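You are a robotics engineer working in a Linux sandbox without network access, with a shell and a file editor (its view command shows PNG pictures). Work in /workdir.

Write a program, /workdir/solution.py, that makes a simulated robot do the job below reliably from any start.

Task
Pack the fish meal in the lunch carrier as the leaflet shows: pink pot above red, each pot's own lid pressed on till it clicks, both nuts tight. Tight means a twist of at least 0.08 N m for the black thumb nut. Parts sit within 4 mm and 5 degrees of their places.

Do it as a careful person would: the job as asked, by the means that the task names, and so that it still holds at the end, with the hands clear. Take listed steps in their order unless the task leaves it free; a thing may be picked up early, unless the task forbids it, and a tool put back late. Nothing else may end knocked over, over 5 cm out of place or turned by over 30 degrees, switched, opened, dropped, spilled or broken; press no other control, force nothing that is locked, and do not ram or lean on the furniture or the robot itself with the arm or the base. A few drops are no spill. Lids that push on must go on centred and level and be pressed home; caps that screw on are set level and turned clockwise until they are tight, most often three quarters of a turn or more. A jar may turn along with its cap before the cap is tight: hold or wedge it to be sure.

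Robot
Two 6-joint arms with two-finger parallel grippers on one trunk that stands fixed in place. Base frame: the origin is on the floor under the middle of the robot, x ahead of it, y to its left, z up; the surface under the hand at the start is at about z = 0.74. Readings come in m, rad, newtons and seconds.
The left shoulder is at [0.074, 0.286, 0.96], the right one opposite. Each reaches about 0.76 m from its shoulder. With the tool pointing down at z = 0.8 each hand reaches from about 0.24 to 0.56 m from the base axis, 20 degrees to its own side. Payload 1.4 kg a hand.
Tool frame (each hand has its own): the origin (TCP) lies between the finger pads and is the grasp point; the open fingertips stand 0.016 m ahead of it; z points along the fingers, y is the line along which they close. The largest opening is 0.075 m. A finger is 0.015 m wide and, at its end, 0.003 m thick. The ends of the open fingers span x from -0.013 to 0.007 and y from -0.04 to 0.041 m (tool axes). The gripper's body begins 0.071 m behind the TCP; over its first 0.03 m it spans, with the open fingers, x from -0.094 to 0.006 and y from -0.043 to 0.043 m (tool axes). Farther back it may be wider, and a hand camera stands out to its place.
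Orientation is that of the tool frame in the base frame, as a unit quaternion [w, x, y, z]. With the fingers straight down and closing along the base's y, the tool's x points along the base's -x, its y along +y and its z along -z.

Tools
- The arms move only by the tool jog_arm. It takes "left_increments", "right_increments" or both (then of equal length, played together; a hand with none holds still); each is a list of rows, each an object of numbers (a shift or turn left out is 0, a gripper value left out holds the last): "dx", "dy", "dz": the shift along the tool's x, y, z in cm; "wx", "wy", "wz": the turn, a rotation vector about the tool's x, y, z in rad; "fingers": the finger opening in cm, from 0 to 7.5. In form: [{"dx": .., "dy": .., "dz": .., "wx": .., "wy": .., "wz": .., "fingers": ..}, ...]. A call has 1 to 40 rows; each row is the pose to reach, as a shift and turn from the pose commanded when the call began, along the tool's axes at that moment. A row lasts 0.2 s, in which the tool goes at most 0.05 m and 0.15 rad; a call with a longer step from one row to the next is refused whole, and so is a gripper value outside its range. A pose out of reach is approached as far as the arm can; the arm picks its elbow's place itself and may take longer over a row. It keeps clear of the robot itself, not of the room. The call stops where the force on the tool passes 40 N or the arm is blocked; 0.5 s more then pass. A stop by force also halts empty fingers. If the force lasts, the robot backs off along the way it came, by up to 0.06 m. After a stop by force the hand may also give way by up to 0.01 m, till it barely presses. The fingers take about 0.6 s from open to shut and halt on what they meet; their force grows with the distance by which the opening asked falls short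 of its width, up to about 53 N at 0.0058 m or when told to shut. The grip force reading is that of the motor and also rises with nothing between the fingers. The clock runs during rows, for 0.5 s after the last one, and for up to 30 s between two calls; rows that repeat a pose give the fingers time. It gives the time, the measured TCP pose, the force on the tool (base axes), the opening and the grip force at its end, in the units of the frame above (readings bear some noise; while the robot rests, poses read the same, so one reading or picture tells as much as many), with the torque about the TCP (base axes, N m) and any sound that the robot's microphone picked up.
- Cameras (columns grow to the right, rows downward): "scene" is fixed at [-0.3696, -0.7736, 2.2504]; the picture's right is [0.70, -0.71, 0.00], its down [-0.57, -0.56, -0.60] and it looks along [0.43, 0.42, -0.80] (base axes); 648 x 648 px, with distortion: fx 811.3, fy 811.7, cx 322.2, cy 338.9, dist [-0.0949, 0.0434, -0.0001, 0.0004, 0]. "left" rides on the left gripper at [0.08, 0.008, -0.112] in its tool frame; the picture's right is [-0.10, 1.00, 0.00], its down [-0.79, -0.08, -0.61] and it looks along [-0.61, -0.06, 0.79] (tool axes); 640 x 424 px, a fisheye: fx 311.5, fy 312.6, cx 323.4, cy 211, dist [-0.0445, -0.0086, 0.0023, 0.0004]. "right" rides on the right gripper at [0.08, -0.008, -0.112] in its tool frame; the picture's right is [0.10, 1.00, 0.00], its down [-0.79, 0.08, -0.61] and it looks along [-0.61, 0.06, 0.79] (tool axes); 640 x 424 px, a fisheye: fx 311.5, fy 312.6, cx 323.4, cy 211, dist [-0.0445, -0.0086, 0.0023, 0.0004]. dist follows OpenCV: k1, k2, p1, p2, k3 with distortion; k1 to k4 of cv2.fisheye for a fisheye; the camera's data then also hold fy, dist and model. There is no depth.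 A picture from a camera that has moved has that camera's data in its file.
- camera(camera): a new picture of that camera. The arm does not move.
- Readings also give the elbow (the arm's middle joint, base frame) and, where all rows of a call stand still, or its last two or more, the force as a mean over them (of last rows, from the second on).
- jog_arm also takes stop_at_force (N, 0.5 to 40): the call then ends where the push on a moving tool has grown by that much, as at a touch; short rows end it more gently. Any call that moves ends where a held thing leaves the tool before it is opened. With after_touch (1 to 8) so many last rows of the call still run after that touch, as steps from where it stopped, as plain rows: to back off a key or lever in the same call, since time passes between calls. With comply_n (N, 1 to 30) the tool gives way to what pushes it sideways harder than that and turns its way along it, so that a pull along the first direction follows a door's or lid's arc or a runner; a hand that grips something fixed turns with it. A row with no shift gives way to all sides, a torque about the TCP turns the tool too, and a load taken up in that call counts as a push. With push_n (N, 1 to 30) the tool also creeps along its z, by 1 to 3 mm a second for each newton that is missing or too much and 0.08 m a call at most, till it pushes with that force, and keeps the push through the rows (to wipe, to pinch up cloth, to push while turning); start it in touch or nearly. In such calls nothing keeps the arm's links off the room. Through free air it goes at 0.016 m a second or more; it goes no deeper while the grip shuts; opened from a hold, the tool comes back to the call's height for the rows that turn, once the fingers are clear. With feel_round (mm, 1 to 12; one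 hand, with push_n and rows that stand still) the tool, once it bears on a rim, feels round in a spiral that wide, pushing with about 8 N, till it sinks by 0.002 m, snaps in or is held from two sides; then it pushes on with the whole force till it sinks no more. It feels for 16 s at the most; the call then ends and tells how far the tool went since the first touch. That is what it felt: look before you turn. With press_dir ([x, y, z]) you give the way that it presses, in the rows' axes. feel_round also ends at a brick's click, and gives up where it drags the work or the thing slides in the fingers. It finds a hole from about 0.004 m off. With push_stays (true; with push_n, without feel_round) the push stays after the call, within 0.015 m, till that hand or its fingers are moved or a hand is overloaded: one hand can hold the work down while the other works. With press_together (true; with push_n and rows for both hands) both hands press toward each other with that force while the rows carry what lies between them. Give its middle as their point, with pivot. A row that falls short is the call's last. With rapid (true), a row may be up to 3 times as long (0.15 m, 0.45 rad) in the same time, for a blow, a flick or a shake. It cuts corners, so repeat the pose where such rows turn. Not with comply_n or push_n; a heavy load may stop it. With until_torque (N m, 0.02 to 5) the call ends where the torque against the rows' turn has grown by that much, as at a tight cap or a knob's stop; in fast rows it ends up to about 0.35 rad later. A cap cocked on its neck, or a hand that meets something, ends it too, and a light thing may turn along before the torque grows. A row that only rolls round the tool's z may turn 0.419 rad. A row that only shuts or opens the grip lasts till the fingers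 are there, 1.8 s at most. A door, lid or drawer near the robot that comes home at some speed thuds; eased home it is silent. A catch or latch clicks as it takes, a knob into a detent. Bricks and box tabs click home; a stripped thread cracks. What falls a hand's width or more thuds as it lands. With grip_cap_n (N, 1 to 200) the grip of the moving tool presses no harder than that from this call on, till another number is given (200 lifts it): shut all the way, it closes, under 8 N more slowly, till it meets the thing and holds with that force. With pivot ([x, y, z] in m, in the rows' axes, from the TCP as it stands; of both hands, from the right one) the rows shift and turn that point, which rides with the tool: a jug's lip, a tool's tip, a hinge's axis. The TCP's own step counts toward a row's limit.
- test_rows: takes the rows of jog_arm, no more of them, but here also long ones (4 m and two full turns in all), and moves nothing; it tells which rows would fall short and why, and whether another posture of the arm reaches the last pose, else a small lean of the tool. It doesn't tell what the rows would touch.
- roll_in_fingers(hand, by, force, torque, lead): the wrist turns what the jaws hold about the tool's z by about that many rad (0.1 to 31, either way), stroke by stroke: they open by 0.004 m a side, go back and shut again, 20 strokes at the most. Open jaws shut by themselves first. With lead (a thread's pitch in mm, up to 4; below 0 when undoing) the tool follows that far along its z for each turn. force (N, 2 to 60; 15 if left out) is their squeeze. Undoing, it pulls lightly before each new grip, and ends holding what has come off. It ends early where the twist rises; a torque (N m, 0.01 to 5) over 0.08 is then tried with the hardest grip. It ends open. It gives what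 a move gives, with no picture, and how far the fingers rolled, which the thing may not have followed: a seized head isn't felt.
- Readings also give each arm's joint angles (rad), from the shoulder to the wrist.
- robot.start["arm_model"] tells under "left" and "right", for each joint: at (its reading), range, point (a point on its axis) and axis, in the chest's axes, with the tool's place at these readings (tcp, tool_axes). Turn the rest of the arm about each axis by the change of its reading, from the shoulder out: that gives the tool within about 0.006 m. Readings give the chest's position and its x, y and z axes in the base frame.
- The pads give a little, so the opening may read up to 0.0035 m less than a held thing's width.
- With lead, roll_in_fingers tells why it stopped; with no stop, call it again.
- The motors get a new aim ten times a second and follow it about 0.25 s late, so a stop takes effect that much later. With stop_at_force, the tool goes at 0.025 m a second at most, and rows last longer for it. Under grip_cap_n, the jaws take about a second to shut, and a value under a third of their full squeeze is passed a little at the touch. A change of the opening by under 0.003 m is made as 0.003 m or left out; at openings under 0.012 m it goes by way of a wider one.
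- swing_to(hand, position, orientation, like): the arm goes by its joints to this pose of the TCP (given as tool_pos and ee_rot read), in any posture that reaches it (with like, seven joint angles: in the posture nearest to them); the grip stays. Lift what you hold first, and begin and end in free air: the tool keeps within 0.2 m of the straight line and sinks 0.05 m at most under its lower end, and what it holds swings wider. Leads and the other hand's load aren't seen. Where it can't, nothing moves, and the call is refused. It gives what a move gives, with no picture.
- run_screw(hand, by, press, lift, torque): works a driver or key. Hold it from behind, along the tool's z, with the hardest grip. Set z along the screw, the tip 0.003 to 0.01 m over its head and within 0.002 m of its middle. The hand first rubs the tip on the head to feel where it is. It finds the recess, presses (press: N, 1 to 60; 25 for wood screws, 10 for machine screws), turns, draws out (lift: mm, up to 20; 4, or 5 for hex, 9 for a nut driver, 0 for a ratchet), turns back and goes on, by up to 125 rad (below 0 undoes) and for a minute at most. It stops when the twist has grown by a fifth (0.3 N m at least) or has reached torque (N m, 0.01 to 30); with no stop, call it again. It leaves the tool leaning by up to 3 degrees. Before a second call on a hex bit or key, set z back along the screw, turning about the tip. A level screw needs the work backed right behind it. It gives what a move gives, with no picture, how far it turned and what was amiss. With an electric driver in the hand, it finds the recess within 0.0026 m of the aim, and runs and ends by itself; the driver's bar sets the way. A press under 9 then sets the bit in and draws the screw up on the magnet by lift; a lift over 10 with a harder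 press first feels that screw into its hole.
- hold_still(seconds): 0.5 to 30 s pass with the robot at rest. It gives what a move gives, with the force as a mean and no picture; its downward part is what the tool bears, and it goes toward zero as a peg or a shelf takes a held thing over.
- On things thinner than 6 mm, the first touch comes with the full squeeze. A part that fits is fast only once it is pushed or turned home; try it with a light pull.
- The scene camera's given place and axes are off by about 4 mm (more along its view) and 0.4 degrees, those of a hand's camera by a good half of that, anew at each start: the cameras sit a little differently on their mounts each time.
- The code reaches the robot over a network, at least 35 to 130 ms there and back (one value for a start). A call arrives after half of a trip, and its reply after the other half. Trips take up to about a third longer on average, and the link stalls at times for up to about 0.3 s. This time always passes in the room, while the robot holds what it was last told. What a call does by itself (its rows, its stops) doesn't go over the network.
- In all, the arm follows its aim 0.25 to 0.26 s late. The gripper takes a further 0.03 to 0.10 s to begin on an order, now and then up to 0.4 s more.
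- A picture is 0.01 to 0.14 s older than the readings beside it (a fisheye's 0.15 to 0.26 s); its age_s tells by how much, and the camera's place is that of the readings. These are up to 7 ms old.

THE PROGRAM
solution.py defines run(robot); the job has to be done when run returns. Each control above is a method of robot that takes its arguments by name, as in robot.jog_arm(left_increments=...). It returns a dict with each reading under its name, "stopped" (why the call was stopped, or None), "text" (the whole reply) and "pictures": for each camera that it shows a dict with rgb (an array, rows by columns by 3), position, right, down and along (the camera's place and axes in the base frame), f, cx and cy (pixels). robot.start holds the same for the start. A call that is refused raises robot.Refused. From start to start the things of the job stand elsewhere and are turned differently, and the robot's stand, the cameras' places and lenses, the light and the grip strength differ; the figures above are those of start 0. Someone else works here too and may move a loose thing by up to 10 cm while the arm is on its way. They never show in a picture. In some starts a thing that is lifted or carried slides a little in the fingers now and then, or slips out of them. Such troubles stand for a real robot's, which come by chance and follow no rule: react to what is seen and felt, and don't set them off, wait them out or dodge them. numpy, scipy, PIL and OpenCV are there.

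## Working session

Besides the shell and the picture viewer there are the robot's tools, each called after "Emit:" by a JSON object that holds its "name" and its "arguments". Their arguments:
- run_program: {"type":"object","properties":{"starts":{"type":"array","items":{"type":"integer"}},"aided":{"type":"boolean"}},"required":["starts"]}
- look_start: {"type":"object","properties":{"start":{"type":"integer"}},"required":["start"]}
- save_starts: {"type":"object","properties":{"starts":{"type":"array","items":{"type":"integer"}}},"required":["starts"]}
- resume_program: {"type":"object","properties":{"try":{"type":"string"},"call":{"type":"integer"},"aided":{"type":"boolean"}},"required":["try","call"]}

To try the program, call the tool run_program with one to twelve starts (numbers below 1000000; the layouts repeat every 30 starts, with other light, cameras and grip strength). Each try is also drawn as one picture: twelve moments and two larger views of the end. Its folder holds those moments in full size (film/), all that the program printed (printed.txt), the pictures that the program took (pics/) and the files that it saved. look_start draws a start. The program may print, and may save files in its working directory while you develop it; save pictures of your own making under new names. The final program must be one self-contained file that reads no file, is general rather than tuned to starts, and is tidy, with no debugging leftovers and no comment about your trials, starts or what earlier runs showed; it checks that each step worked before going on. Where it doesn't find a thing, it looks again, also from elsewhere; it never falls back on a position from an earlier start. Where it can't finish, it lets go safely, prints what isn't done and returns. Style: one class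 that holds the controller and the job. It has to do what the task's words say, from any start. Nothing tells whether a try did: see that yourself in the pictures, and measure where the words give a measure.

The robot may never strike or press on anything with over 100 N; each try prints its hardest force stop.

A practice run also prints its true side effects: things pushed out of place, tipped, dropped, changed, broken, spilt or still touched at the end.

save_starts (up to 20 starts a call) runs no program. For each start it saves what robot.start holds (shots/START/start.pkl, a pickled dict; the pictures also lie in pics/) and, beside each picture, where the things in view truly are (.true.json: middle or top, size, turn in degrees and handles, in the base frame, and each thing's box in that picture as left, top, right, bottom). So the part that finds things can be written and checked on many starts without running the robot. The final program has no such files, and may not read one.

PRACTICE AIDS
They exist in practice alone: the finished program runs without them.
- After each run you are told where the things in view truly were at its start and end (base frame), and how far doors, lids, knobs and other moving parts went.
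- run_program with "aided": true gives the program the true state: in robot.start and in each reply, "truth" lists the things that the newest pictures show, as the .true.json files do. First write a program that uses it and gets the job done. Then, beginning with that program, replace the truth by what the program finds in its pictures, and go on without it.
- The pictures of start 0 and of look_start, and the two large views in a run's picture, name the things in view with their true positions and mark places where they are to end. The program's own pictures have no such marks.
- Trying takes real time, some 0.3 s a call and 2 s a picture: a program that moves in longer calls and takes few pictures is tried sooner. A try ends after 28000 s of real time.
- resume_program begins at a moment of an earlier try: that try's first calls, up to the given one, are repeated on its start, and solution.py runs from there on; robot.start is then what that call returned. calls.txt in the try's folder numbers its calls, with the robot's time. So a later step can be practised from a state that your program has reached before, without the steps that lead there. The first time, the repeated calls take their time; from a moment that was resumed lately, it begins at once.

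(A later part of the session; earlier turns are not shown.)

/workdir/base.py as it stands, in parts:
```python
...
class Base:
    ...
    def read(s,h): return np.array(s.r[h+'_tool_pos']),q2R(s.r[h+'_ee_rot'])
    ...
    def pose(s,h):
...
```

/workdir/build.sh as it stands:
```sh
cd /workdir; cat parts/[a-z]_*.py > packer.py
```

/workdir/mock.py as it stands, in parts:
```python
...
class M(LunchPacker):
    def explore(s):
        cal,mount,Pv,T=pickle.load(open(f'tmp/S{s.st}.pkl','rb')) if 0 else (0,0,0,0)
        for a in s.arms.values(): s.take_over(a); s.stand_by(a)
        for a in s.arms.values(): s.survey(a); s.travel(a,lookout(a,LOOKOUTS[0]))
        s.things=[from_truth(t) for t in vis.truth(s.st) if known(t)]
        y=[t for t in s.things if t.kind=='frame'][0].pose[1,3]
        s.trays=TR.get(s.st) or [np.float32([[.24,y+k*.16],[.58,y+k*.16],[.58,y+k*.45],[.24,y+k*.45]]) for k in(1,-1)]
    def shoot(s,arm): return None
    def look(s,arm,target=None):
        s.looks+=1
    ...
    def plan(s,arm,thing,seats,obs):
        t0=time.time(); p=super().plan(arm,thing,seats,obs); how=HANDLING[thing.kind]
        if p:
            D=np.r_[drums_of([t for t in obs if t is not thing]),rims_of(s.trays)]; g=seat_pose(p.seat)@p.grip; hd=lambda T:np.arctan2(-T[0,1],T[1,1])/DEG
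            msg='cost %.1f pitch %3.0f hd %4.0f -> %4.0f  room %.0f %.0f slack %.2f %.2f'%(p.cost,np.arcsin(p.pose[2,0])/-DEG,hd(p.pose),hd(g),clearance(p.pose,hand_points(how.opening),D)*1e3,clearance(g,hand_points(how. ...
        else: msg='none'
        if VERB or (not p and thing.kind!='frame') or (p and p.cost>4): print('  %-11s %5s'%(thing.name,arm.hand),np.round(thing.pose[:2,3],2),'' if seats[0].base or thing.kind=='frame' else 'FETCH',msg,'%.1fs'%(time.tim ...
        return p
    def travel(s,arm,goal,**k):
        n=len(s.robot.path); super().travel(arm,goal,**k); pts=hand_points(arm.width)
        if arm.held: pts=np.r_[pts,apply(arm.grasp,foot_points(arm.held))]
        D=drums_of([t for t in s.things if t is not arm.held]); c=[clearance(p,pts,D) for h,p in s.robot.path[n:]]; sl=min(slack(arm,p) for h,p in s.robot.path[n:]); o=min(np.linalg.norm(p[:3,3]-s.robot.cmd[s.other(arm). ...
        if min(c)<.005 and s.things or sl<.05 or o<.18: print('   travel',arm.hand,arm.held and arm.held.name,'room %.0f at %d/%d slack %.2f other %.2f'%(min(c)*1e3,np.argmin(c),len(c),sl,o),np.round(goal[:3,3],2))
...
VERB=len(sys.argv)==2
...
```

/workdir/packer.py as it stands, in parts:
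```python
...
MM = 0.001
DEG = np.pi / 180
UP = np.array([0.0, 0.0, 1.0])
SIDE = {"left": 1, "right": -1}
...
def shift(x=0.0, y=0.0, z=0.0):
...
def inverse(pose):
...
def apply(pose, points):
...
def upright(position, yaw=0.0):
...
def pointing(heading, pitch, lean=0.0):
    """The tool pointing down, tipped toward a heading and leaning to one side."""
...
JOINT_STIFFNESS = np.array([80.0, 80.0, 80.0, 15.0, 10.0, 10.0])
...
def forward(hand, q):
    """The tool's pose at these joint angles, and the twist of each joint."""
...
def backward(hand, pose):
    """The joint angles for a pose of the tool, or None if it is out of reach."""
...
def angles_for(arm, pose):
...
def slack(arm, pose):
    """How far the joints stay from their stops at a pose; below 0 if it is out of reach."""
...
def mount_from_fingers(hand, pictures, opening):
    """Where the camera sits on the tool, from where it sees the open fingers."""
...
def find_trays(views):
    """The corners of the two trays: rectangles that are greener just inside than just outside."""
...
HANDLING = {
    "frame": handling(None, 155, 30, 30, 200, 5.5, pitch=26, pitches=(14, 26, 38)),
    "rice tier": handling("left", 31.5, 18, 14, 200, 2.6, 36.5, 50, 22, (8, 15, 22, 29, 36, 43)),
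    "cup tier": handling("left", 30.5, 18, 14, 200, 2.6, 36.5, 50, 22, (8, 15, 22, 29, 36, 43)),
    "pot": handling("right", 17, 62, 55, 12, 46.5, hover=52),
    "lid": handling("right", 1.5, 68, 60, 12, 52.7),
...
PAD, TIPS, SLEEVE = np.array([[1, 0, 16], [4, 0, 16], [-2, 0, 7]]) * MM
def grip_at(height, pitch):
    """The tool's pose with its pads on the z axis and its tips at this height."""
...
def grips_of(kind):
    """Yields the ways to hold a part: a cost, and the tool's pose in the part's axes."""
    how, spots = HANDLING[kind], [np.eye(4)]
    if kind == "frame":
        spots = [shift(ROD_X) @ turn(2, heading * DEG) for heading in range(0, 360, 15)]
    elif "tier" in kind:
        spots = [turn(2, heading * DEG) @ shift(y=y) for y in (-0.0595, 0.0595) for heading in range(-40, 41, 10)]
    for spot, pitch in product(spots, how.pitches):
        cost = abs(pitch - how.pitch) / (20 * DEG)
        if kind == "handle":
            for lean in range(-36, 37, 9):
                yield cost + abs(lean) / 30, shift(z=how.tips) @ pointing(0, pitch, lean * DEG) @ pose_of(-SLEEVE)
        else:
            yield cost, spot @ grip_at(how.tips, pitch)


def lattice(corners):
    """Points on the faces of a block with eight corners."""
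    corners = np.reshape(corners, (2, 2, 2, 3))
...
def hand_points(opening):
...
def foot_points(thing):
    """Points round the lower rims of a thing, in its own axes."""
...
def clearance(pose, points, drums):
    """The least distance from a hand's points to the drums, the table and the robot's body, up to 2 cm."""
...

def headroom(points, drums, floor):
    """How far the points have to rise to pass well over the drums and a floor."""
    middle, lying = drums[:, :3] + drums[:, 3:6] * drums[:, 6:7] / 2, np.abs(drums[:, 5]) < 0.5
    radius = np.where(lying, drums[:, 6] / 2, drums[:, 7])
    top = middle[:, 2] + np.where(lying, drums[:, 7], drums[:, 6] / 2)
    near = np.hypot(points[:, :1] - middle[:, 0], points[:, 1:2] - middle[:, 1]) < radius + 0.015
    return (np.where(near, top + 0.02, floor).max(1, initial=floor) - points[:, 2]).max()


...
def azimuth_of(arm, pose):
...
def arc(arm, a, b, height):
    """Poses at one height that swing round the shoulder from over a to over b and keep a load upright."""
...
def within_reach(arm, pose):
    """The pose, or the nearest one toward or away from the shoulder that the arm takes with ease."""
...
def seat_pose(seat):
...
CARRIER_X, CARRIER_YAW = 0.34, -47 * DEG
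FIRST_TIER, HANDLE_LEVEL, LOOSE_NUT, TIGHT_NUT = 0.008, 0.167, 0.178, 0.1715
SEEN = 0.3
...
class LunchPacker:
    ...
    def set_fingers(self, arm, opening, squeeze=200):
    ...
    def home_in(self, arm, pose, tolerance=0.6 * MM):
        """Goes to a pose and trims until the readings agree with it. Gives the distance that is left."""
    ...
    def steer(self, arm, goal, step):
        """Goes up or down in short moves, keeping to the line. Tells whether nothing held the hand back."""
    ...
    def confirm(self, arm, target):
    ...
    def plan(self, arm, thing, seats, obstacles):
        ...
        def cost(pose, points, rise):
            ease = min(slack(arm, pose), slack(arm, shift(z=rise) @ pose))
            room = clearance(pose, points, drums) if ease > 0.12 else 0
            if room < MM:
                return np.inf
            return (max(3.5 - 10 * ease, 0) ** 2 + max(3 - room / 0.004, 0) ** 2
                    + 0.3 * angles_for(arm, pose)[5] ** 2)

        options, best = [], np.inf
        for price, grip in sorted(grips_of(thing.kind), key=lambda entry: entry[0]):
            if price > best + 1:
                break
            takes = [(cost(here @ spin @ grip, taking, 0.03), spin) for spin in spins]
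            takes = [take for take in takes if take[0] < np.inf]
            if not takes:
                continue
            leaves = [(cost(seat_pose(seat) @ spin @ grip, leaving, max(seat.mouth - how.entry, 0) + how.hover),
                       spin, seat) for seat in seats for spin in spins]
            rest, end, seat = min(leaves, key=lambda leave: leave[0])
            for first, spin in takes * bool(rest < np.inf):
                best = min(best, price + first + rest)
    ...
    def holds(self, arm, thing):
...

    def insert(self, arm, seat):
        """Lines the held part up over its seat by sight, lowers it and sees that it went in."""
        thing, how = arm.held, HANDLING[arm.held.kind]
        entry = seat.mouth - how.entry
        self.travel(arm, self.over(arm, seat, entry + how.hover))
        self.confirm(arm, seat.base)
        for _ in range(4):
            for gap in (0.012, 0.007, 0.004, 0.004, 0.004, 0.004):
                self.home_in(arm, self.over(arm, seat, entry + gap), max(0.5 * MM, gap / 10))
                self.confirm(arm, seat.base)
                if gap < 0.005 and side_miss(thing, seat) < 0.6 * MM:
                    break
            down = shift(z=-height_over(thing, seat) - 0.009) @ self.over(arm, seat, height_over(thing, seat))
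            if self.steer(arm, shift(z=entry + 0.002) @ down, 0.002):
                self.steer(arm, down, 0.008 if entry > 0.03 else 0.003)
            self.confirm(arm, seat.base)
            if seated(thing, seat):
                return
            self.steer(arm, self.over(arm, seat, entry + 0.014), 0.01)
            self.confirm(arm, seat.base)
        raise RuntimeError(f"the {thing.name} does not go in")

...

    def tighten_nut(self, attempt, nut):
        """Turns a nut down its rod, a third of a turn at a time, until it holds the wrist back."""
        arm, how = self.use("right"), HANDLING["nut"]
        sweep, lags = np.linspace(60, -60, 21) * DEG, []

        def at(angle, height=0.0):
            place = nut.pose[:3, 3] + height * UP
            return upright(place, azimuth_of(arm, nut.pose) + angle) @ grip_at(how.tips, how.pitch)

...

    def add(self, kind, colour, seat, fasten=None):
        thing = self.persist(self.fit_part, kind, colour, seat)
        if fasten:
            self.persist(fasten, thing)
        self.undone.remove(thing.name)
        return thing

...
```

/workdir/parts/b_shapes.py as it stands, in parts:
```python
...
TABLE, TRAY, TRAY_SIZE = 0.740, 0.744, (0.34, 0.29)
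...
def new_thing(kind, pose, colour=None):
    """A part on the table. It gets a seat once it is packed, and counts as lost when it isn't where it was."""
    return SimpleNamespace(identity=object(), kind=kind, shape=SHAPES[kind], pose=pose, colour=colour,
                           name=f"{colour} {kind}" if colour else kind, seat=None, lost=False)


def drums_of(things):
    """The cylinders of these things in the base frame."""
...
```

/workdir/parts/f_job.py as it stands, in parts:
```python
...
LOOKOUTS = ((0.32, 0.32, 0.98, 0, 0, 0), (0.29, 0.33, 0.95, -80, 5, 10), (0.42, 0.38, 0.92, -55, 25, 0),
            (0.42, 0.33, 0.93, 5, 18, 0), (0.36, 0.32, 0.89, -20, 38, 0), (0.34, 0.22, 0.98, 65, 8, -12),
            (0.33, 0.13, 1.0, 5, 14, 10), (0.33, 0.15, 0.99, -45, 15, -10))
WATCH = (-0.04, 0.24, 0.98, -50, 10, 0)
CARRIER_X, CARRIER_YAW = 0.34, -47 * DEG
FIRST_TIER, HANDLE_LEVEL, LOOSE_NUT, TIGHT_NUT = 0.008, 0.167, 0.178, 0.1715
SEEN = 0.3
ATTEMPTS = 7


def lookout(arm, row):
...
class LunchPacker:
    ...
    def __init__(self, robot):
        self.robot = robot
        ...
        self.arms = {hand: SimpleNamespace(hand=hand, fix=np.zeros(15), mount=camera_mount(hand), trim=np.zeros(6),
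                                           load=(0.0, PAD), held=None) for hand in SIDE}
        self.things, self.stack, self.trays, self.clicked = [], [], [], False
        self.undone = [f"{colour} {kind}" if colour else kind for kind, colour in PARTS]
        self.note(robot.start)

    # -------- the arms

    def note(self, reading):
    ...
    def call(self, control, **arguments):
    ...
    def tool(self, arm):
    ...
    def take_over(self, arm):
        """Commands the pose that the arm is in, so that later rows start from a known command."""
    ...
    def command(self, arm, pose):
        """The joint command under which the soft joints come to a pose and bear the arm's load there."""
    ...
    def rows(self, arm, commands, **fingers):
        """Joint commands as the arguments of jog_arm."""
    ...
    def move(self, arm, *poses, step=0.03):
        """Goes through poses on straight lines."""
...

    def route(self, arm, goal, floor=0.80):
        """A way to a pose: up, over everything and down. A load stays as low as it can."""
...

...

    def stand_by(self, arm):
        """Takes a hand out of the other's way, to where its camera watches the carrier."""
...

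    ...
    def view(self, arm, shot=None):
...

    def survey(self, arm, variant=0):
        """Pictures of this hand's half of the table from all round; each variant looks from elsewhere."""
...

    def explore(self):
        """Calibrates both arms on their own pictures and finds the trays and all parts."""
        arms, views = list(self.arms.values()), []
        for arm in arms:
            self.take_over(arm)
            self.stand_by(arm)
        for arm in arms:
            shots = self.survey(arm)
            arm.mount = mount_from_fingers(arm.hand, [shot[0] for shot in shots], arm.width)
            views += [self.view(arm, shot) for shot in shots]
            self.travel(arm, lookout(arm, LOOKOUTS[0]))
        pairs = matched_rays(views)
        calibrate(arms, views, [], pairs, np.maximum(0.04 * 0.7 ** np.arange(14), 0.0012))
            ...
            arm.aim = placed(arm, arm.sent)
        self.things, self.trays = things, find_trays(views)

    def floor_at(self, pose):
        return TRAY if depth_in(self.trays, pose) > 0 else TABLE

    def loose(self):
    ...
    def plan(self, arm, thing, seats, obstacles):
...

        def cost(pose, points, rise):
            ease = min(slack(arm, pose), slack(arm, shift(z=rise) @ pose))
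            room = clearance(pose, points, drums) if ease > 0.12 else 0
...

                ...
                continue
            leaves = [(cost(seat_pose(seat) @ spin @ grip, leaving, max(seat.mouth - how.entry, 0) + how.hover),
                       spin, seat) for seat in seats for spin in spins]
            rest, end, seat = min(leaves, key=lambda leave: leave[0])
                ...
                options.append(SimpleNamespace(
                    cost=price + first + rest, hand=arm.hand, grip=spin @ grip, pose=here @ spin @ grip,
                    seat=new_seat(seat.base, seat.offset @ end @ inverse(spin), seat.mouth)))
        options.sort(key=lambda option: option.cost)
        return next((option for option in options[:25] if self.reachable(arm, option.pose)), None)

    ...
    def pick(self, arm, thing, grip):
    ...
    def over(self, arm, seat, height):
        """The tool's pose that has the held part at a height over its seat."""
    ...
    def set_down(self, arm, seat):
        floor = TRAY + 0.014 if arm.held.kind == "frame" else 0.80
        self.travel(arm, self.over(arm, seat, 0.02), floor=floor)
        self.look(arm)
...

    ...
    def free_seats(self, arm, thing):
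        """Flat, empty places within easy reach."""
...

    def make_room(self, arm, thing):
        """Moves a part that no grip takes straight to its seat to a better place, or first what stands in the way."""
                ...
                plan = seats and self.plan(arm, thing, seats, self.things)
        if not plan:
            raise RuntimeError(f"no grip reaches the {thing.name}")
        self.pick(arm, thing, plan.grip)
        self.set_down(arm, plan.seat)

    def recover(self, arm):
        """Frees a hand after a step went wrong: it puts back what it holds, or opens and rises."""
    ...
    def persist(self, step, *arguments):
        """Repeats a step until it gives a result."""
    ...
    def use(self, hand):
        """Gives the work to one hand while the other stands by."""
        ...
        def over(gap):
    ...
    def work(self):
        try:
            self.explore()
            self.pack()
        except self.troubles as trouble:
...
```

```bash
cd /workdir && python - <<'E'
s=open('parts/f_job.py').read()
def rep(a,b,n=1):
    global s
    assert s.count(a)>=1,a
    s=s.replace(a,b)
def between(a,b,new):
    global s
    i=s.index(a); j=s.index(b,i); s=s[:i]+new+s[j:]
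rep("WATCH = (-0.04, 0.24, 0.98, -50, 10, 0)","WATCH = (-0.06, 0.265, 0.985, -20, 13, 0)")
rep('''        self.note(robot.start)
''','''        self.note(robot.start)
        for arm in self.arms.values():
            arm.sent, arm.aim, self.active = arm.q, self.tool(arm), arm
''')
between("    def route(","    def stand_by(",'''    def route(self, arm, start, goal, held, grasp):
        """A way from pose to pose: up, over everything and down. A load stays as low as it can."""
        points, floor = hand_points(arm.width)[::3], 0.80
        height = min(max(start[2, 3], goal[2, 3]), 0.97)
        if held:
            points, height = np.r_[points, apply(grasp, foot_points(held))], min(start[2, 3], goal[2, 3])
            floor = TRAY + 0.014 if held.kind == "frame" else floor
        drums = drums_of([thing for thing in self.things if thing is not held])
        way = [within_reach(arm, pose) for pose in arc(arm, start, goal, height)]
        for _ in range(2):
            rises = [max(headroom(apply(pose, points), drums, floor), 0) for pose in way]
            way = [within_reach(arm, shift(z=max(rises[max(i - 1, 0):i + 2])) @ pose) for i, pose in enumerate(way)]
        first, last = (max(pair, key=lambda pose: pose[2, 3]) for pair in ((start, way[0]), (goal, way[-1])))
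        return [first, first, *way[1:-1], last, last, goal, goal]

    def travel(self, arm, goal):
        self.move(arm, *self.route(arm, arm.aim, goal, arm.held, arm.grasp))

    def reachable(self, arm, thing, plan):
        """Asks the robot whether the arm gets to a part and on to its seat, past the trunk and the other arm."""
        try:
            commands = []
            for way in (self.route(arm, arm.aim, plan.pose, None, None),
                        self.route(arm, plan.pose, plan.end, thing, inverse(plan.grip))):
                steps = [self.command(arm, pose) for a, b in zip(way, way[1:]) for pose in between(a, b, 0.02)]
                commands += steps[::len(steps) // 18 + 1] + steps[-1:]
            return "every row is in reach" in self.call("test_rows", **self.rows(arm, commands))["text"]
        except self.troubles:
            return False

''')
rep("load=(0.0, PAD), held=None)","load=(0.0, PAD), held=None, grasp=None)")
rep('''    def explore(self):
        """Calibrates both arms on their own pictures and finds the trays and all parts."""
        arms, views = list(self.arms.values()), []
        for arm in arms:
            self.take_over(arm)
            self.stand_by(arm)
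        for arm in arms:
            shots = self.survey(arm)
            arm.mount = mount_from_fingers(arm.hand, [shot[0] for shot in shots], arm.width)
            views += [self.view(arm, shot) for shot in shots]
            self.travel(arm, lookout(arm, LOOKOUTS[0]))
''','''    def explore(self, attempt):
        """Calibrates both arms on their own pictures and finds the trays and all parts."""
        arms, views = list(self.arms.values()), []
        for arm in arms:
            self.take_over(arm)
        for hand in SIDE:
            arm = self.use(hand)
            shots = self.survey(arm, attempt)
            arm.mount = mount_from_fingers(hand, [shot[0] for shot in shots], arm.width)
            views += [self.view(arm, shot) for shot in shots]
''')
rep('''        self.things, self.trays = things, find_trays(views)

''','''        self.things, self.trays = things, find_trays(views)
        return things

''')
rep("def survey(self, arm, variant=0):","def survey(self, arm, variant):")
rep("            self.explore()\n","            self.persist(self.explore)\n")
rep('''pose=here @ spin @ grip,
                    seat=''','''pose=here @ spin @ grip,
                    end=shift(z=rise(seat)) @ seat_pose(seat) @ end @ grip,
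                    seat=''')
rep('''        def cost(pose, points, rise):
            ease = min(slack(arm, pose), slack(arm, shift(z=rise) @ pose))''','''        def rise(seat):
            return max(seat.mouth - how.entry, 0) + how.hover if seat.base else 0.02

        def cost(pose, points, lift):
            ease = min(slack(arm, pose), slack(arm, shift(z=lift) @ pose))''')
rep('''leaving, max(seat.mouth - how.entry, 0) + how.hover),
                       spin, seat) for seat in seats for spin in spins]''','''leaving, rise(seat)), spin, seat)
                      for seat in seats for spin in spins]''')
rep("self.reachable(arm, option.pose)","self.reachable(arm, thing, option)")
rep('''        floor = TRAY + 0.014 if arm.held.kind == "frame" else 0.80
        self.travel(arm, self.over(arm, seat, 0.02), floor=floor)''','''        self.travel(arm, self.over(arm, seat, 0.02))''')
between("    def make_room(","    def recover(",'''    def make_room(self, arm, thing, limit):
        """Moves a part to a better place, or first what stands in its way, if that costs less than a limit."""
        seats = self.free_seats(arm, thing)
        plan = seats and self.plan(arm, thing, seats, self.things)
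        alone = seats and self.plan(arm, thing, seats, self.stack)
        if alone and (not plan or plan.cost > max(alone.cost + 2, AWKWARD)):
            points = hand_points(HANDLING[thing.kind].opening)
            other = min((other for other in self.loose() if other is not thing),
                        key=lambda other: clearance(alone.pose, points, drums_of([other])))
            seats = self.free_seats(arm, other)
            clearing = seats and not other.moved and self.plan(arm, other, seats, self.things)
            if clearing and (not plan or clearing.cost < plan.cost):
                thing, plan = other, clearing
        if not plan or plan.cost > limit:
            return False
        self.pick(arm, thing, plan.grip)
        self.set_down(arm, plan.seat)
        thing.moved = True
        return True

''')
rep('''        if not plan:
            self.make_room(arm, thing)
            return None
''','''        if not plan or plan.cost > AWKWARD and not thing.moved:
            if self.make_room(arm, thing, plan.cost - 1 if plan else np.inf):
                return None
        if not plan:
            raise RuntimeError(f"no grip reaches the {thing.name}")
''')
rep("SEEN = 0.3\n","SEEN = 0.3\nAWKWARD = 4.5\n")
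open('parts/f_job.py','w').write(s)
s=open('parts/b_shapes.py').read()
rep("seat=None, lost=False)","seat=None, lost=False, moved=False)")
open('parts/b_shapes.py','w').write(s)
s=open('mock.py').read()
between("    def explore(s):","        s.things=",'''    def explore(s,attempt):
        for h in SIDE: s.survey(s.use(h),0)
''')
rep("for k in(1,-1)]\n","for k in(1,-1)]\n        return True\n")
rep("def travel(s,arm,goal,**k):","def travel(s,arm,goal):"); rep("super().travel(arm,goal,**k)","super().travel(arm,goal)")
rep("(p and p.cost>4)","(p and p.cost>4) or (not seats[0].base and thing.kind!='frame')")
open('mock.py','w').write(s)
E
sh build.sh; (python mock.py 0 1 2 3 4 5 6 7 8 9 > tmp/m1.txt 2>&1 & python mock.py 10 11 12 13 14 15 16 17 18 19 > tmp/m2.txt 2>&1; wait); cat tmp/m1.txt tmp/m2.txt | grep -v "is packed" | cut -c1-130
```

```text
start 0
  calls 1101 sim 1602 looks 182 cpu 14
start 1
   travel right None room 20 at 0/9 slack 0.04 other 0.33 [ 0.32 -0.32  0.98]
  red pot     right [ 0.61 -0.3 ]  cost 7.4 pitch  21 hd   -0 ->   43  room 19 1 slack 0.69 1.07 0.6s
  red pot     right [ 0.61 -0.3 ] FETCH cost 0.1 pitch  21 hd   -0 ->  -20  room 19 17 slack 0.69 1.17 0.7s
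  red pot     right [ 0.61 -0.3 ] FETCH cost 0.1 pitch  21 hd   -0 ->  -20  room 20 17 slack 0.69 1.17 0.4s
  black nut   right [ 0.31 -0.29]  cost 5.2 pitch  15 hd   -4 ->   93  room 4 8 slack 0.51 0.45 0.3s
  black nut   right [ 0.31 -0.29] FETCH cost 4.3 pitch  15 hd   -4 ->    6  room 4 20 slack 0.51 0.83 0.4s
  black nut   right [ 0.31 -0.29] FETCH cost 4.3 pitch  15 hd   -4 ->    6  room 4 20 slack 0.51 0.83 0.4s
  calls 1125 sim 1635 looks 188 cpu 17
start 2
  yellow pot  right [ 0.76 -0.26]  none 0.0s
  yellow pot  right [ 0.76 -0.26] FETCH none 0.0s
  yellow pot  right [ 0.76 -0.26] FETCH cost 3.6 pitch  51 hd    8 ->  -22  room 13 13 slack 0.22 0.64 0.2s
  red pot     right [ 0.61 -0.3 ] FETCH cost 0.2 pitch  21 hd   40 ->  -20  room 13 20 slack 0.55 1.16 0.7s
  yellow pot  right [ 0.76 -0.26]  none 0.0s
  yellow pot  right [ 0.76 -0.26] FETCH none 0.0s
  yellow pot  right [ 0.76 -0.26] FETCH cost 3.6 pitch  51 hd    8 ->  -32  room 13 13 slack 0.22 0.44 0.2s
  green pot   right [ 0.61 -0.24] FETCH cost 0.1 pitch  21 hd    5 ->  -25  room 20 18 slack 0.63 0.94 0.7s
  black nut   right [ 0.63 -0.4 ]  cost 4.1 pitch  27 hd    8 ->  -27  room 5 11 slack 0.57 0.46 0.3s
  calls 1148 sim 1661 looks 194 cpu 16
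start 3
  red pot     right [ 0.6  -0.37]  cost 6.1 pitch  15 hd   -8 ->   43  room 16 3 slack 0.35 0.97 0.7s
  red pot     right [ 0.6  -0.37] FETCH cost 0.1 pitch  21 hd   -8 ->   12  room 16 20 slack 0.71 0.96 1.2s
  red pot     right [ 0.6  -0.37] FETCH cost 0.1 pitch  21 hd   -8 ->   12  room 16 20 slack 0.71 0.96 0.7s
  pink pot    right [ 0.59 -0.44]  cost 7.4 pitch  21 hd  -14 ->   43  room 20 1 slack 0.64 0.95 0.6s
  pink pot    right [ 0.59 -0.44] FETCH cost 0.1 pitch  21 hd  -14 ->  -24  room 20 17 slack 0.64 1.19 0.6s
  pink pot    right [ 0.59 -0.44] FETCH cost 0.1 pitch  21 hd  -14 ->  -24  room 20 17 slack 0.64 1.19 0.3s
  calls 1150 sim 1663 looks 194 cpu 19
start 4
  red pot     right [ 0.6  -0.36]  cost 6.1 pitch  15 hd  -10 ->   43  room 16 3 slack 0.35 0.97 0.7s
  red pot     right [ 0.6  -0.36] FETCH cost 0.1 pitch  21 hd  -10 ->  -30  room 16 20 slack 0.71 1.11 0.8s
  red pot     right [ 0.6  -0.36] FETCH cost 0.1 pitch  21 hd  -10 ->  -30  room 16 20 slack 0.71 1.11 0.4s
  pink pot    right [ 0.62 -0.44]  none 0.3s
  pink pot    right [ 0.62 -0.44] FETCH cost 0.3 pitch  27 hd  -14 ->  -24  room 20 20 slack 0.62 1.21 0.5s
  pink pot    right [ 0.62 -0.44] FETCH cost 0.3 pitch  27 hd  -14 ->  -24  room 20 20 slack 0.62 1.21 0.3s
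  calls 1150 sim 1664 looks 194 cpu 18
start 5
  black nut   right [ 0.22 -0.28]  cost 4.6 pitch  21 hd  -87 ->  113  room 6 10 slack 0.30 0.45 0.5s
  black nut   right [ 0.22 -0.28] FETCH cost 3.8 pitch  15 hd  -87 ->   13  room 6 18 slack 0.28 0.60 1.0s
  black nut   right [ 0.22 -0.28] FETCH cost 3.8 pitch  15 hd  -87 ->   13  room 6 18 slack 0.28 0.60 0.8s
  calls 1103 sim 1604 looks 182 cpu 16
start 6
  red pot     right [ 0.68 -0.38]  none 0.2s
  red pot     right [ 0.68 -0.38] FETCH cost 0.9 pitch  39 hd   -6 ->  -26  room 20 20 slack 0.66 1.08 0.7s
  red pot     right [ 0.68 -0.38] FETCH cost 0.9 pitch  39 hd   -6 ->  -26  room 20 20 slack 0.66 1.08 0.4s
  black nut   right [ 0.39 -0.28]  cost 4.9 pitch  21 hd   80 ->  113  room 5 10 slack 0.66 0.45 0.5s
  black nut   right [ 0.39 -0.28] FETCH cost 4.0 pitch   9 hd   90 ->   -0  room 5 20 slack 0.60 1.07 1.1s
  black nut   right [ 0.39 -0.28] FETCH cost 4.0 pitch   9 hd   90 ->   -0  room 5 20 slack 0.60 1.07 1.0s
  calls 1123 sim 1635 looks 188 cpu 17
start 7
  red pot     right [ 0.61 -0.32]  cost 7.4 pitch  21 hd   -2 ->   43  room 20 1 slack 0.63 1.07 0.5s
  red pot     right [ 0.61 -0.32] FETCH cost 0.1 pitch  21 hd   -2 ->  -32  room 20 20 slack 0.63 1.12 0.8s
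  red pot     right [ 0.61 -0.32] FETCH cost 0.1 pitch  21 hd   -2 ->  -32  room 20 20 slack 0.63 1.12 0.6s
  calls 1124 sim 1639 looks 188 cpu 15
start 8
   travel right None room 20 at 0/9 slack 0.04 other 0.32 [ 0.32 -0.32  0.98]
  red pot     right [ 0.61 -0.35]  cost 7.4 pitch  21 hd  -10 ->   43  room 18 1 slack 0.66 1.07 0.6s
  red pot     right [ 0.61 -0.35] FETCH cost 0.1 pitch  21 hd  -10 ->  -30  room 18 20 slack 0.66 1.12 0.6s
  red pot     right [ 0.61 -0.35] FETCH cost 0.1 pitch  21 hd  -10 ->  -30  room 20 20 slack 0.66 1.12 0.4s
  pink pot    right [ 0.63 -0.43]  none 0.3s
  pink pot    right [ 0.63 -0.43] FETCH cost 0.3 pitch  27 hd  -14 ->  -34  room 20 20 slack 0.60 0.99 0.5s
  pink pot    right [ 0.63 -0.43] FETCH cost 0.3 pitch  27 hd  -14 ->  -34  room 20 20 slack 0.60 0.99 0.3s
  calls 1148 sim 1657 looks 194 cpu 16
start 9
  black nut   right [ 0.21 -0.15]  cost 10.6 pitch  39 hd  100 ->  123  room 1 11 slack 0.25 0.49 0.3s
  black nut   right [ 0.21 -0.15] FETCH cost 9.7 pitch  33 hd  100 ->   30  room 1 14 slack 0.27 0.45 0.4s
  black nut   right [ 0.21 -0.15] FETCH cost 9.7 pitch  33 hd  100 ->   30  room 1 14 slack 0.27 0.45 0.4s
Trying again: a pose is out of reach
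Trying again: a pose is out of reach
Trying again: a pose is out of reach
While freeing the right hand: a pose on the way is out of reach
While freeing the right hand: a pose on the way is out of reach
While freeing the right hand: a pose on the way is out of reach
Stopped: the right hand can't be freed
Not done: black nut, black nut
  calls 582 sim 693 looks 150 cpu 11
start 10
   travel right None room 20 at 0/15 slack 0.05 other 0.37 [ 0.32 -0.32  0.98]
  red pot     right [ 0.61 -0.25]  cost 7.4 pitch  21 hd   -0 ->   43  room 19 1 slack 0.66 1.10 0.6s
  red pot     right [ 0.61 -0.25] FETCH cost 0.1 pitch  21 hd   -0 ->  -20  room 19 20 slack 0.66 1.19 0.5s
  red pot     right [ 0.61 -0.25] FETCH cost 0.1 pitch  21 hd   -0 ->  -20  room 20 20 slack 0.66 1.19 0.3s
  calls 1126 sim 1634 looks 188 cpu 15
start 11
  calls 1098 sim 1600 looks 182 cpu 15
start 12
  black nut   right [ 0.2  -0.25]  cost 5.8 pitch  -9 hd    3 ->  173  room 8 10 slack 0.51 0.19 0.3s
  black nut   right [ 0.2  -0.25] FETCH cost 0.7 pitch   3 hd    3 ->   13  room 12 20 slack 0.31 0.90 0.5s
  black nut   right [ 0.2  -0.25] FETCH cost 0.7 pitch   3 hd    3 ->   13  room 12 20 slack 0.31 0.90 0.4s
  calls 1125 sim 1624 looks 188 cpu 16
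start 13
  calls 1099 sim 1593 looks 182 cpu 15
start 14
  black nut   right [ 0.26 -0.5 ]  cost 5.1 pitch  45 hd  -89 ->   -7  room 5 11 slack 0.36 0.61 0.6s
  black nut   right [ 0.26 -0.5 ] FETCH cost 2.0 pitch   3 hd    1 ->  -19  room 7 20 slack 0.87 1.02 1.3s
  black nut   right [ 0.26 -0.5 ] FETCH cost 2.0 pitch   3 hd    1 ->  -19  room 7 20 slack 0.87 1.02 1.0s
  calls 1125 sim 1635 looks 188 cpu 17
start 15
  black nut   right [ 0.3  -0.35]  cost 4.8 pitch  33 hd  -88 ->   93  room 6 11 slack 0.49 0.63 0.6s
  black nut   right [ 0.3  -0.35] FETCH cost 4.4 pitch  33 hd  -88 ->  -28  room 6 12 slack 0.49 0.40 1.2s
  black nut   right [ 0.3  -0.35] FETCH cost 4.4 pitch  33 hd  -88 ->  -28  room 6 12 slack 0.49 0.40 1.0s
  calls 1099 sim 1602 looks 182 cpu 16
start 16
  black nut   right [ 0.3  -0.39]  cost 4.1 pitch  45 hd  -92 ->   93  room 7 12 slack 0.42 0.78 0.6s
  calls 1102 sim 1606 looks 182 cpu 14
start 17
  red pot     right [ 0.6  -0.24]  cost 5.5 pitch  15 hd  -20 ->   43  room 10 3 slack 0.41 0.97 0.7s
  red pot     right [ 0.6  -0.24] FETCH cost 0.2 pitch  21 hd  -20 ->  -20  room 11 20 slack 0.72 1.19 0.7s
  red pot     right [ 0.6  -0.24] FETCH cost 0.1 pitch  21 hd   10 ->  -20  room 13 20 slack 0.77 1.19 0.4s
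  pink pot    right [ 0.61 -0.31]  cost 7.4 pitch  21 hd   -4 ->   43  room 20 1 slack 0.68 0.95 0.6s
  pink pot    right [ 0.61 -0.31] FETCH cost 0.1 pitch  21 hd   -4 ->   -4  room 20 20 slack 0.68 0.92 0.6s
  pink pot    right [ 0.61 -0.31] FETCH cost 0.1 pitch  21 hd   -4 ->   -4  room 20 20 slack 0.68 0.92 0.4s
  calls 1150 sim 1651 looks 194 cpu 18
start 18
  black nut   right [ 0.26 -0.25]  cost 7.9 pitch  27 hd  102 ->   93  room 3 10 slack 0.30 0.54 0.6s
  black nut   right [ 0.26 -0.25] FETCH cost 0.5 pitch   3 hd   12 ->   32  room 16 20 slack 0.54 1.00 1.1s
  black nut   right [ 0.26 -0.25] FETCH cost 0.5 pitch   3 hd   12 ->   32  room 16 20 slack 0.54 1.00 0.8s
   travel right None room 19 at 6/8 slack 0.03 other 0.34 [0.39 0.02 0.97]
   travel right None room 20 at 0/20 slack 0.04 other 0.34 [ 0.32 -0.15  0.82]
Trying again: a pose is out of reach
Trying again: a pose is out of reach
Trying again: a pose is out of reach
While freeing the right hand: a pose on the way is out of reach
While freeing the right hand: a pose on the way is out of reach
While freeing the right hand: a pose on the way is out of reach
Stopped: the right hand can't be freed
Not done: black nut
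  calls 887 sim 1193 looks 177 cpu 15
start 19
  red pot     right [ 0.62 -0.21]  cost 7.6 pitch  21 hd    6 ->   43  room 20 1 slack 0.39 1.07 0.4s
  red pot     right [ 0.62 -0.21] FETCH cost 0.3 pitch  27 hd    6 ->  -24  room 20 20 slack 0.73 1.18 0.8s
  red pot     right [ 0.62 -0.21] FETCH cost 0.3 pitch  27 hd    6 ->  -24  room 20 20 slack 0.73 1.18 0.6s
  calls 1125 sim 1628 looks 188 cpu 15
```

```bash
cd /workdir && python - <<'E'
s=open('parts/f_job.py').read()
def rep(a,b,n=1):
    global s
    assert s.count(a)>=1,a
    s=s.replace(a,b)
def between(a,b,new):
    global s
    i=s.index(a); j=s.index(b,i); s=s[:i]+new+s[j:]
between("        def cost(pose, points, lift):","        options, best","")
rep("(cost(here @ spin @ grip, taking, 0.03), spin)","(strain(arm, here @ spin @ grip, 0.04, taking, drums), spin)")
rep("(cost(seat_pose(seat) @ spin @ grip, leaving, rise(seat)), spin, seat)","(strain(arm, seat_pose(seat) @ spin @ grip, rise(seat), leaving, drums), spin, seat)")
between("    def tighten_nut(","    def add(",'''    def plan_strokes(self, nut):
        """The hand, its pitch and the headings of the easiest wide clockwise stroke round a nut."""
        how, options = HANDLING["nut"], []
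        points, drums = hand_points(how.parting), drums_of([thing for thing in self.things if thing is not nut])
        for arm, pitch in product(self.arms.values(), np.arange(0, 25, 6) * DEG):
            headings = azimuth_of(arm, nut.pose) + np.arange(120, -121, -15) * DEG
            costs = [strain(arm, upright(nut.pose[:3, 3], heading) @ grip_at(how.tips, pitch), 0.03, points, drums)
                     for heading in headings]
            for first, last in combinations(range(len(headings)), 2):
                if 4 <= last - first <= 8:
                    cost = max(costs[first:last + 1]) + pitch / (12 * DEG) + (first - last) / 2
                    options.append((cost, arm.hand, pitch, headings[first:last + 1]))
        cost, *strokes = min(options, key=lambda option: option[0])
        if cost == np.inf:
            raise RuntimeError("no hand gets round the nut")
        return strokes

    def tighten_nut(self, attempt, nut):
        """Turns a nut down its rod, stroke by stroke, until it holds the wrist back."""
        hand, pitch, sweep = self.plan_strokes(nut)
        arm, how, lags = self.use(hand), HANDLING["nut"], []
        turns = (sweep[0] - sweep[-1]) / (2 * np.pi)

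        def at(heading, height=0.0):
            return upright(nut.pose[:3, 3] + height * UP, heading) @ grip_at(how.tips, pitch)

        self.travel(arm, at(sweep[0], 0.03))
        self.set_fingers(arm, how.parting)
        self.confirm(arm, nut)
        self.home_in(arm, at(sweep[0], 0.016), MM)
        self.steer(arm, at(sweep[0]), 0.005)
        for stroke in range(int(10 / turns)):
            arm.trim = np.zeros(6)
            if stroke % 3 == 0:
                self.confirm(arm, nut)
            self.move(arm, at(sweep[0]))
            self.set_fingers(arm, 0, 12)
            if not self.holds(arm, nut):
                raise RuntimeError("the fingers missed the nut")
            for headings in np.array_split(sweep[1:], len(sweep) // 2):
                self.move(arm, *[at(heading, -0.002 * (stroke < 3)) for heading in headings])
                lags.append((arm.q[5] - arm.sent[5]) * JOINT_STIFFNESS[5] * SIDE[hand])
                tight = sum(lag > np.median(lags) + 0.09 for lag in lags[-3:]) > 1
                if tight:
                    break
            self.set_fingers(arm, how.parting)
            if tight:
                self.steer(arm, shift(z=0.03) @ arm.aim, 0.008)
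                return True
            nut.seat.offset[2, 3] = max(nut.seat.offset[2, 3] - turns * THREAD, TIGHT_NUT)
            nut.pose[2, 3] = seat_pose(nut.seat)[2, 3]
            self.move(arm, *map(at, sweep[::-1]))
        raise RuntimeError("the nut does not get tight")

''')
rep("LOOSE_NUT, TIGHT_NUT = 0.008, 0.167, 0.178, 0.1715","LOOSE_NUT, TIGHT_NUT, THREAD = 0.008, 0.167, 0.178, 0.1715, 0.001")
open('parts/f_job.py','w').write(s)
s=open('parts/e_reach.py').read()
rep('''def headroom(''','''def strain(arm, pose, lift, points, drums):
    """What it costs to bring a hand down to a pose from a lift above it: joints near their stops, little room."""
    ease = min(slack(arm, pose), slack(arm, shift(z=lift) @ pose))
    room = clearance(pose, points, drums) if ease > 0.12 else 0
    if room < MM:
        return np.inf
    return max(3.5 - 10 * ease, 0) ** 2 + max(3 - room / 0.004, 0) ** 2 + 0.3 * angles_for(arm, pose)[5] ** 2


def headroom(''')
rep('''        else:
            yield cost, spot @ grip_at(how.tips, pitch)
''','''        else:
            yield cost, spot @ grip_at(how.tips, pitch)
        if kind == "nut":
            yield cost + 1.5, shift(-0.002) @ grip_at(how.tips + 0.005, pitch)
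''')
open('parts/e_reach.py','w').write(s)
s=open('mock.py').read()
rep("    def insert(s","""    def plan_strokes(s,nut):
        r=super().plan_strokes(nut); a=s.arms[r[0]]; D=drums_of([t for t in s.things if t is not nut]); PP=[upright(nut.pose[:3,3],h)@grip_at(.003,r[1]) for h in r[2]]
        print('  strokes',np.round(nut.pose[:2,3],2),r[0],round(r[1]/DEG),np.round(r[2][[0,-1]]/DEG),'room %.0f slack %.2f'%(1e3*min(clearance(p,hand_points(.033),D) for p in PP),min(slack(a,shift(z=.03)@p) for p in PP))); return r
    def insert(s""")
rep("if VERB or (not p and thing.kind!='frame') or (p and p.cost>4) or (not seats[0].base and thing.kind!='frame')","if VERB or thing.kind=='nut' and (not p or p.cost>3)")
open('mock.py','w').write(s)
E
python - <<'E'
import sys; sys.path.insert(0,'/workdir')
from packer import *
for h in SIDE: print(h,forward(h,backward(h,shift(.35,.2*SIDE[h],.9)@pointing(0,.2)))[1][3:,5])
E
sh build.sh; (python mock.py 0 1 2 3 4 5 6 7 8 9 > tmp/m1.txt 2>&1 & python mock.py 10 11 12 13 14 15 16 17 18 19 > tmp/m2.txt 2>&1; wait); cat tmp/m1.txt tmp/m2.txt | grep -v "is packed\|calls" | cut -c1-130
```

```text
left [-1.98669331e-01 -9.63759492e-17  9.80066578e-01]
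right [ 1.98669331e-01 -9.63759492e-17 -9.80066578e-01]
start 0
  strokes [0.29 0.05] left 18 [-17. -77.] room 10 slack 0.51
  strokes [ 0.39 -0.05] left 24 [-17. -77.] room 9 slack 0.42
start 1
   travel right None room 20 at 0/9 slack 0.04 other 0.33 [ 0.32 -0.32  0.98]
  black nut   right [ 0.31 -0.29]  cost 4.2 pitch  15 hd   -4 ->  103  room 7 11 slack 0.50 0.39 0.6s
  strokes [0.29 0.05] left 18 [-17. -77.] room 10 slack 0.51
  strokes [ 0.39 -0.05] left 24 [-17. -77.] room 9 slack 0.42
start 2
  strokes [0.29 0.05] left 18 [-17. -77.] room 10 slack 0.51
  black nut   right [ 0.63 -0.4 ]  cost 4.0 pitch  27 hd   18 ->   93  room 7 12 slack 0.52 0.53 0.6s
  strokes [ 0.39 -0.05] left 24 [-17. -77.] room 9 slack 0.42
start 3
  strokes [ 0.39 -0.05] left 24 [-17. -77.] room 9 slack 0.42
  strokes [0.29 0.05] left 18 [-17. -77.] room 10 slack 0.51
start 4
  strokes [0.29 0.05] left 18 [-17. -77.] room 10 slack 0.51
  strokes [ 0.39 -0.05] left 24 [-17. -77.] room 9 slack 0.42
start 5
  black nut   right [ 0.22 -0.28]  cost 4.6 pitch  21 hd  -87 ->  113  room 6 10 slack 0.30 0.45 0.9s
  black nut   right [ 0.22 -0.28] FETCH cost 3.8 pitch  15 hd  -87 ->   13  room 6 18 slack 0.28 0.60 1.9s
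  black nut   right [ 0.22 -0.28] FETCH cost 3.8 pitch  15 hd  -87 ->   13  room 6 18 slack 0.28 0.60 1.6s
  strokes [0.29 0.05] left 18 [-17. -77.] room 10 slack 0.51
  strokes [ 0.39 -0.05] left 24 [-17. -77.] room 9 slack 0.42
start 6
  black nut   right [ 0.39 -0.28]  cost 4.4 pitch  21 hd   70 ->  113  room 7 13 slack 0.84 0.43 1.0s
  strokes [0.29 0.05] left 18 [-17. -77.] room 10 slack 0.51
  strokes [ 0.39 -0.05] left 24 [-17. -77.] room 9 slack 0.42
start 7
  black nut   right [ 0.38 -0.45]  cost 3.3 pitch  27 hd  -95 ->   93  room 10 12 slack 0.74 0.53 1.0s
  strokes [ 0.39 -0.05] left 24 [-17. -77.] room 9 slack 0.42
  strokes [0.29 0.05] left 18 [-17. -77.] room 10 slack 0.51
start 8
   travel right None room 20 at 0/9 slack 0.04 other 0.32 [ 0.32 -0.32  0.98]
  strokes [ 0.39 -0.05] left 24 [-17. -77.] room 9 slack 0.42
  strokes [0.29 0.05] left 18 [-17. -77.] room 10 slack 0.51
start 9
  black nut   right [ 0.21 -0.15]  cost 9.3 pitch  27 hd  110 ->  113  room 2 11 slack 0.36 0.42 0.5s
  black nut   right [ 0.21 -0.15] FETCH cost 5.0 pitch   9 hd    0 ->   30  room 5 20 slack 0.46 0.92 1.3s
  black nut   right [ 0.21 -0.15] FETCH cost 5.0 pitch   9 hd    0 ->   30  room 5 20 slack 0.46 0.92 1.3s
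  strokes [0.29 0.12] left 24 [ -8. -83.] room 9 slack 0.54
  black nut   right [ 0.54 -0.14]  cost 3.2 pitch  33 hd    5 ->   93  room 9 13 slack 1.28 0.63 0.7s
  strokes [0.39 0.02] left 18 [-11. -86.] room 9 slack 0.32
start 10
   travel right None room 20 at 0/15 slack 0.05 other 0.37 [ 0.32 -0.32  0.98]
  strokes [ 0.39 -0.04] left 18 [-16. -76.] room 11 slack 0.25
  strokes [0.29 0.06] left 18 [-16. -76.] room 10 slack 0.52
start 11
  black nut   right [ 0.27 -0.48]  cost 3.3 pitch  15 hd  -75 ->  -17  room 7 11 slack 0.67 0.47 1.2s
  strokes [ 0.39 -0.11] right 6 [ -0. -60.] room 10 slack 0.17
  strokes [ 0.29 -0.01] left 24 [ -8. -83.] room 9 slack 0.51
start 12
  black nut   right [ 0.2  -0.25]  cost 5.6 pitch  -9 hd    3 ->  -57  room 13 11 slack 0.50 0.23 0.4s
  black nut   right [ 0.26 -0.37]  cost 3.7 pitch -15 hd  -10 ->  173  room 13 12 slack 0.85 0.23 1.0s
  strokes [0.29 0.05] left 18 [-17. -77.] room 10 slack 0.51
  strokes [ 0.39 -0.05] left 24 [-17. -77.] room 9 slack 0.42
start 13
  strokes [0.29 0.05] left 18 [-17. -77.] room 10 slack 0.51
  strokes [ 0.39 -0.05] left 24 [-17. -77.] room 9 slack 0.42
start 14
  black nut   right [ 0.26 -0.5 ]  cost 3.8 pitch  33 hd  -89 ->   -7  room 9 13 slack 0.47 0.48 1.1s
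  strokes [0.29 0.05] left 18 [-17. -77.] room 10 slack 0.51
  strokes [ 0.39 -0.05] left 24 [-17. -77.] room 9 slack 0.42
start 15
  black nut   right [ 0.3  -0.35]  cost 4.3 pitch  27 hd  -98 ->   93  room 8 12 slack 0.38 0.53 1.1s
  strokes [ 0.39 -0.04] left 18 [-16. -76.] room 11 slack 0.25
  strokes [0.29 0.06] left 18 [-16. -76.] room 10 slack 0.52
start 16
  black nut   right [ 0.25 -0.39]  cost 3.2 pitch  21 hd  -78 ->  113  room 9 13 slack 0.36 0.43 1.1s
  strokes [0.29 0.05] left 18 [-17. -77.] room 10 slack 0.51
  black nut   right [ 0.3  -0.39]  cost 3.7 pitch  27 hd  -92 ->   93  room 9 12 slack 0.59 0.53 1.0s
  strokes [ 0.39 -0.05] left 24 [-17. -77.] room 9 slack 0.42
start 17
  strokes [ 0.39 -0.05] left 24 [-17. -77.] room 9 slack 0.42
  strokes [0.29 0.05] left 18 [-17. -77.] room 10 slack 0.51
start 18
  black nut   right [ 0.26 -0.25]  cost 6.9 pitch  21 hd  102 ->   93  room 5 10 slack 0.40 0.40 0.9s
  strokes [0.39 0.02] left 18 [-11. -86.] room 9 slack 0.32
  strokes [0.29 0.12] left 24 [ -8. -83.] room 9 slack 0.54
start 19
  strokes [ 0.39 -0.05] left 24 [-17. -77.] room 9 slack 0.42
  strokes [0.29 0.05] left 18 [-17. -77.] room 10 slack 0.51
```

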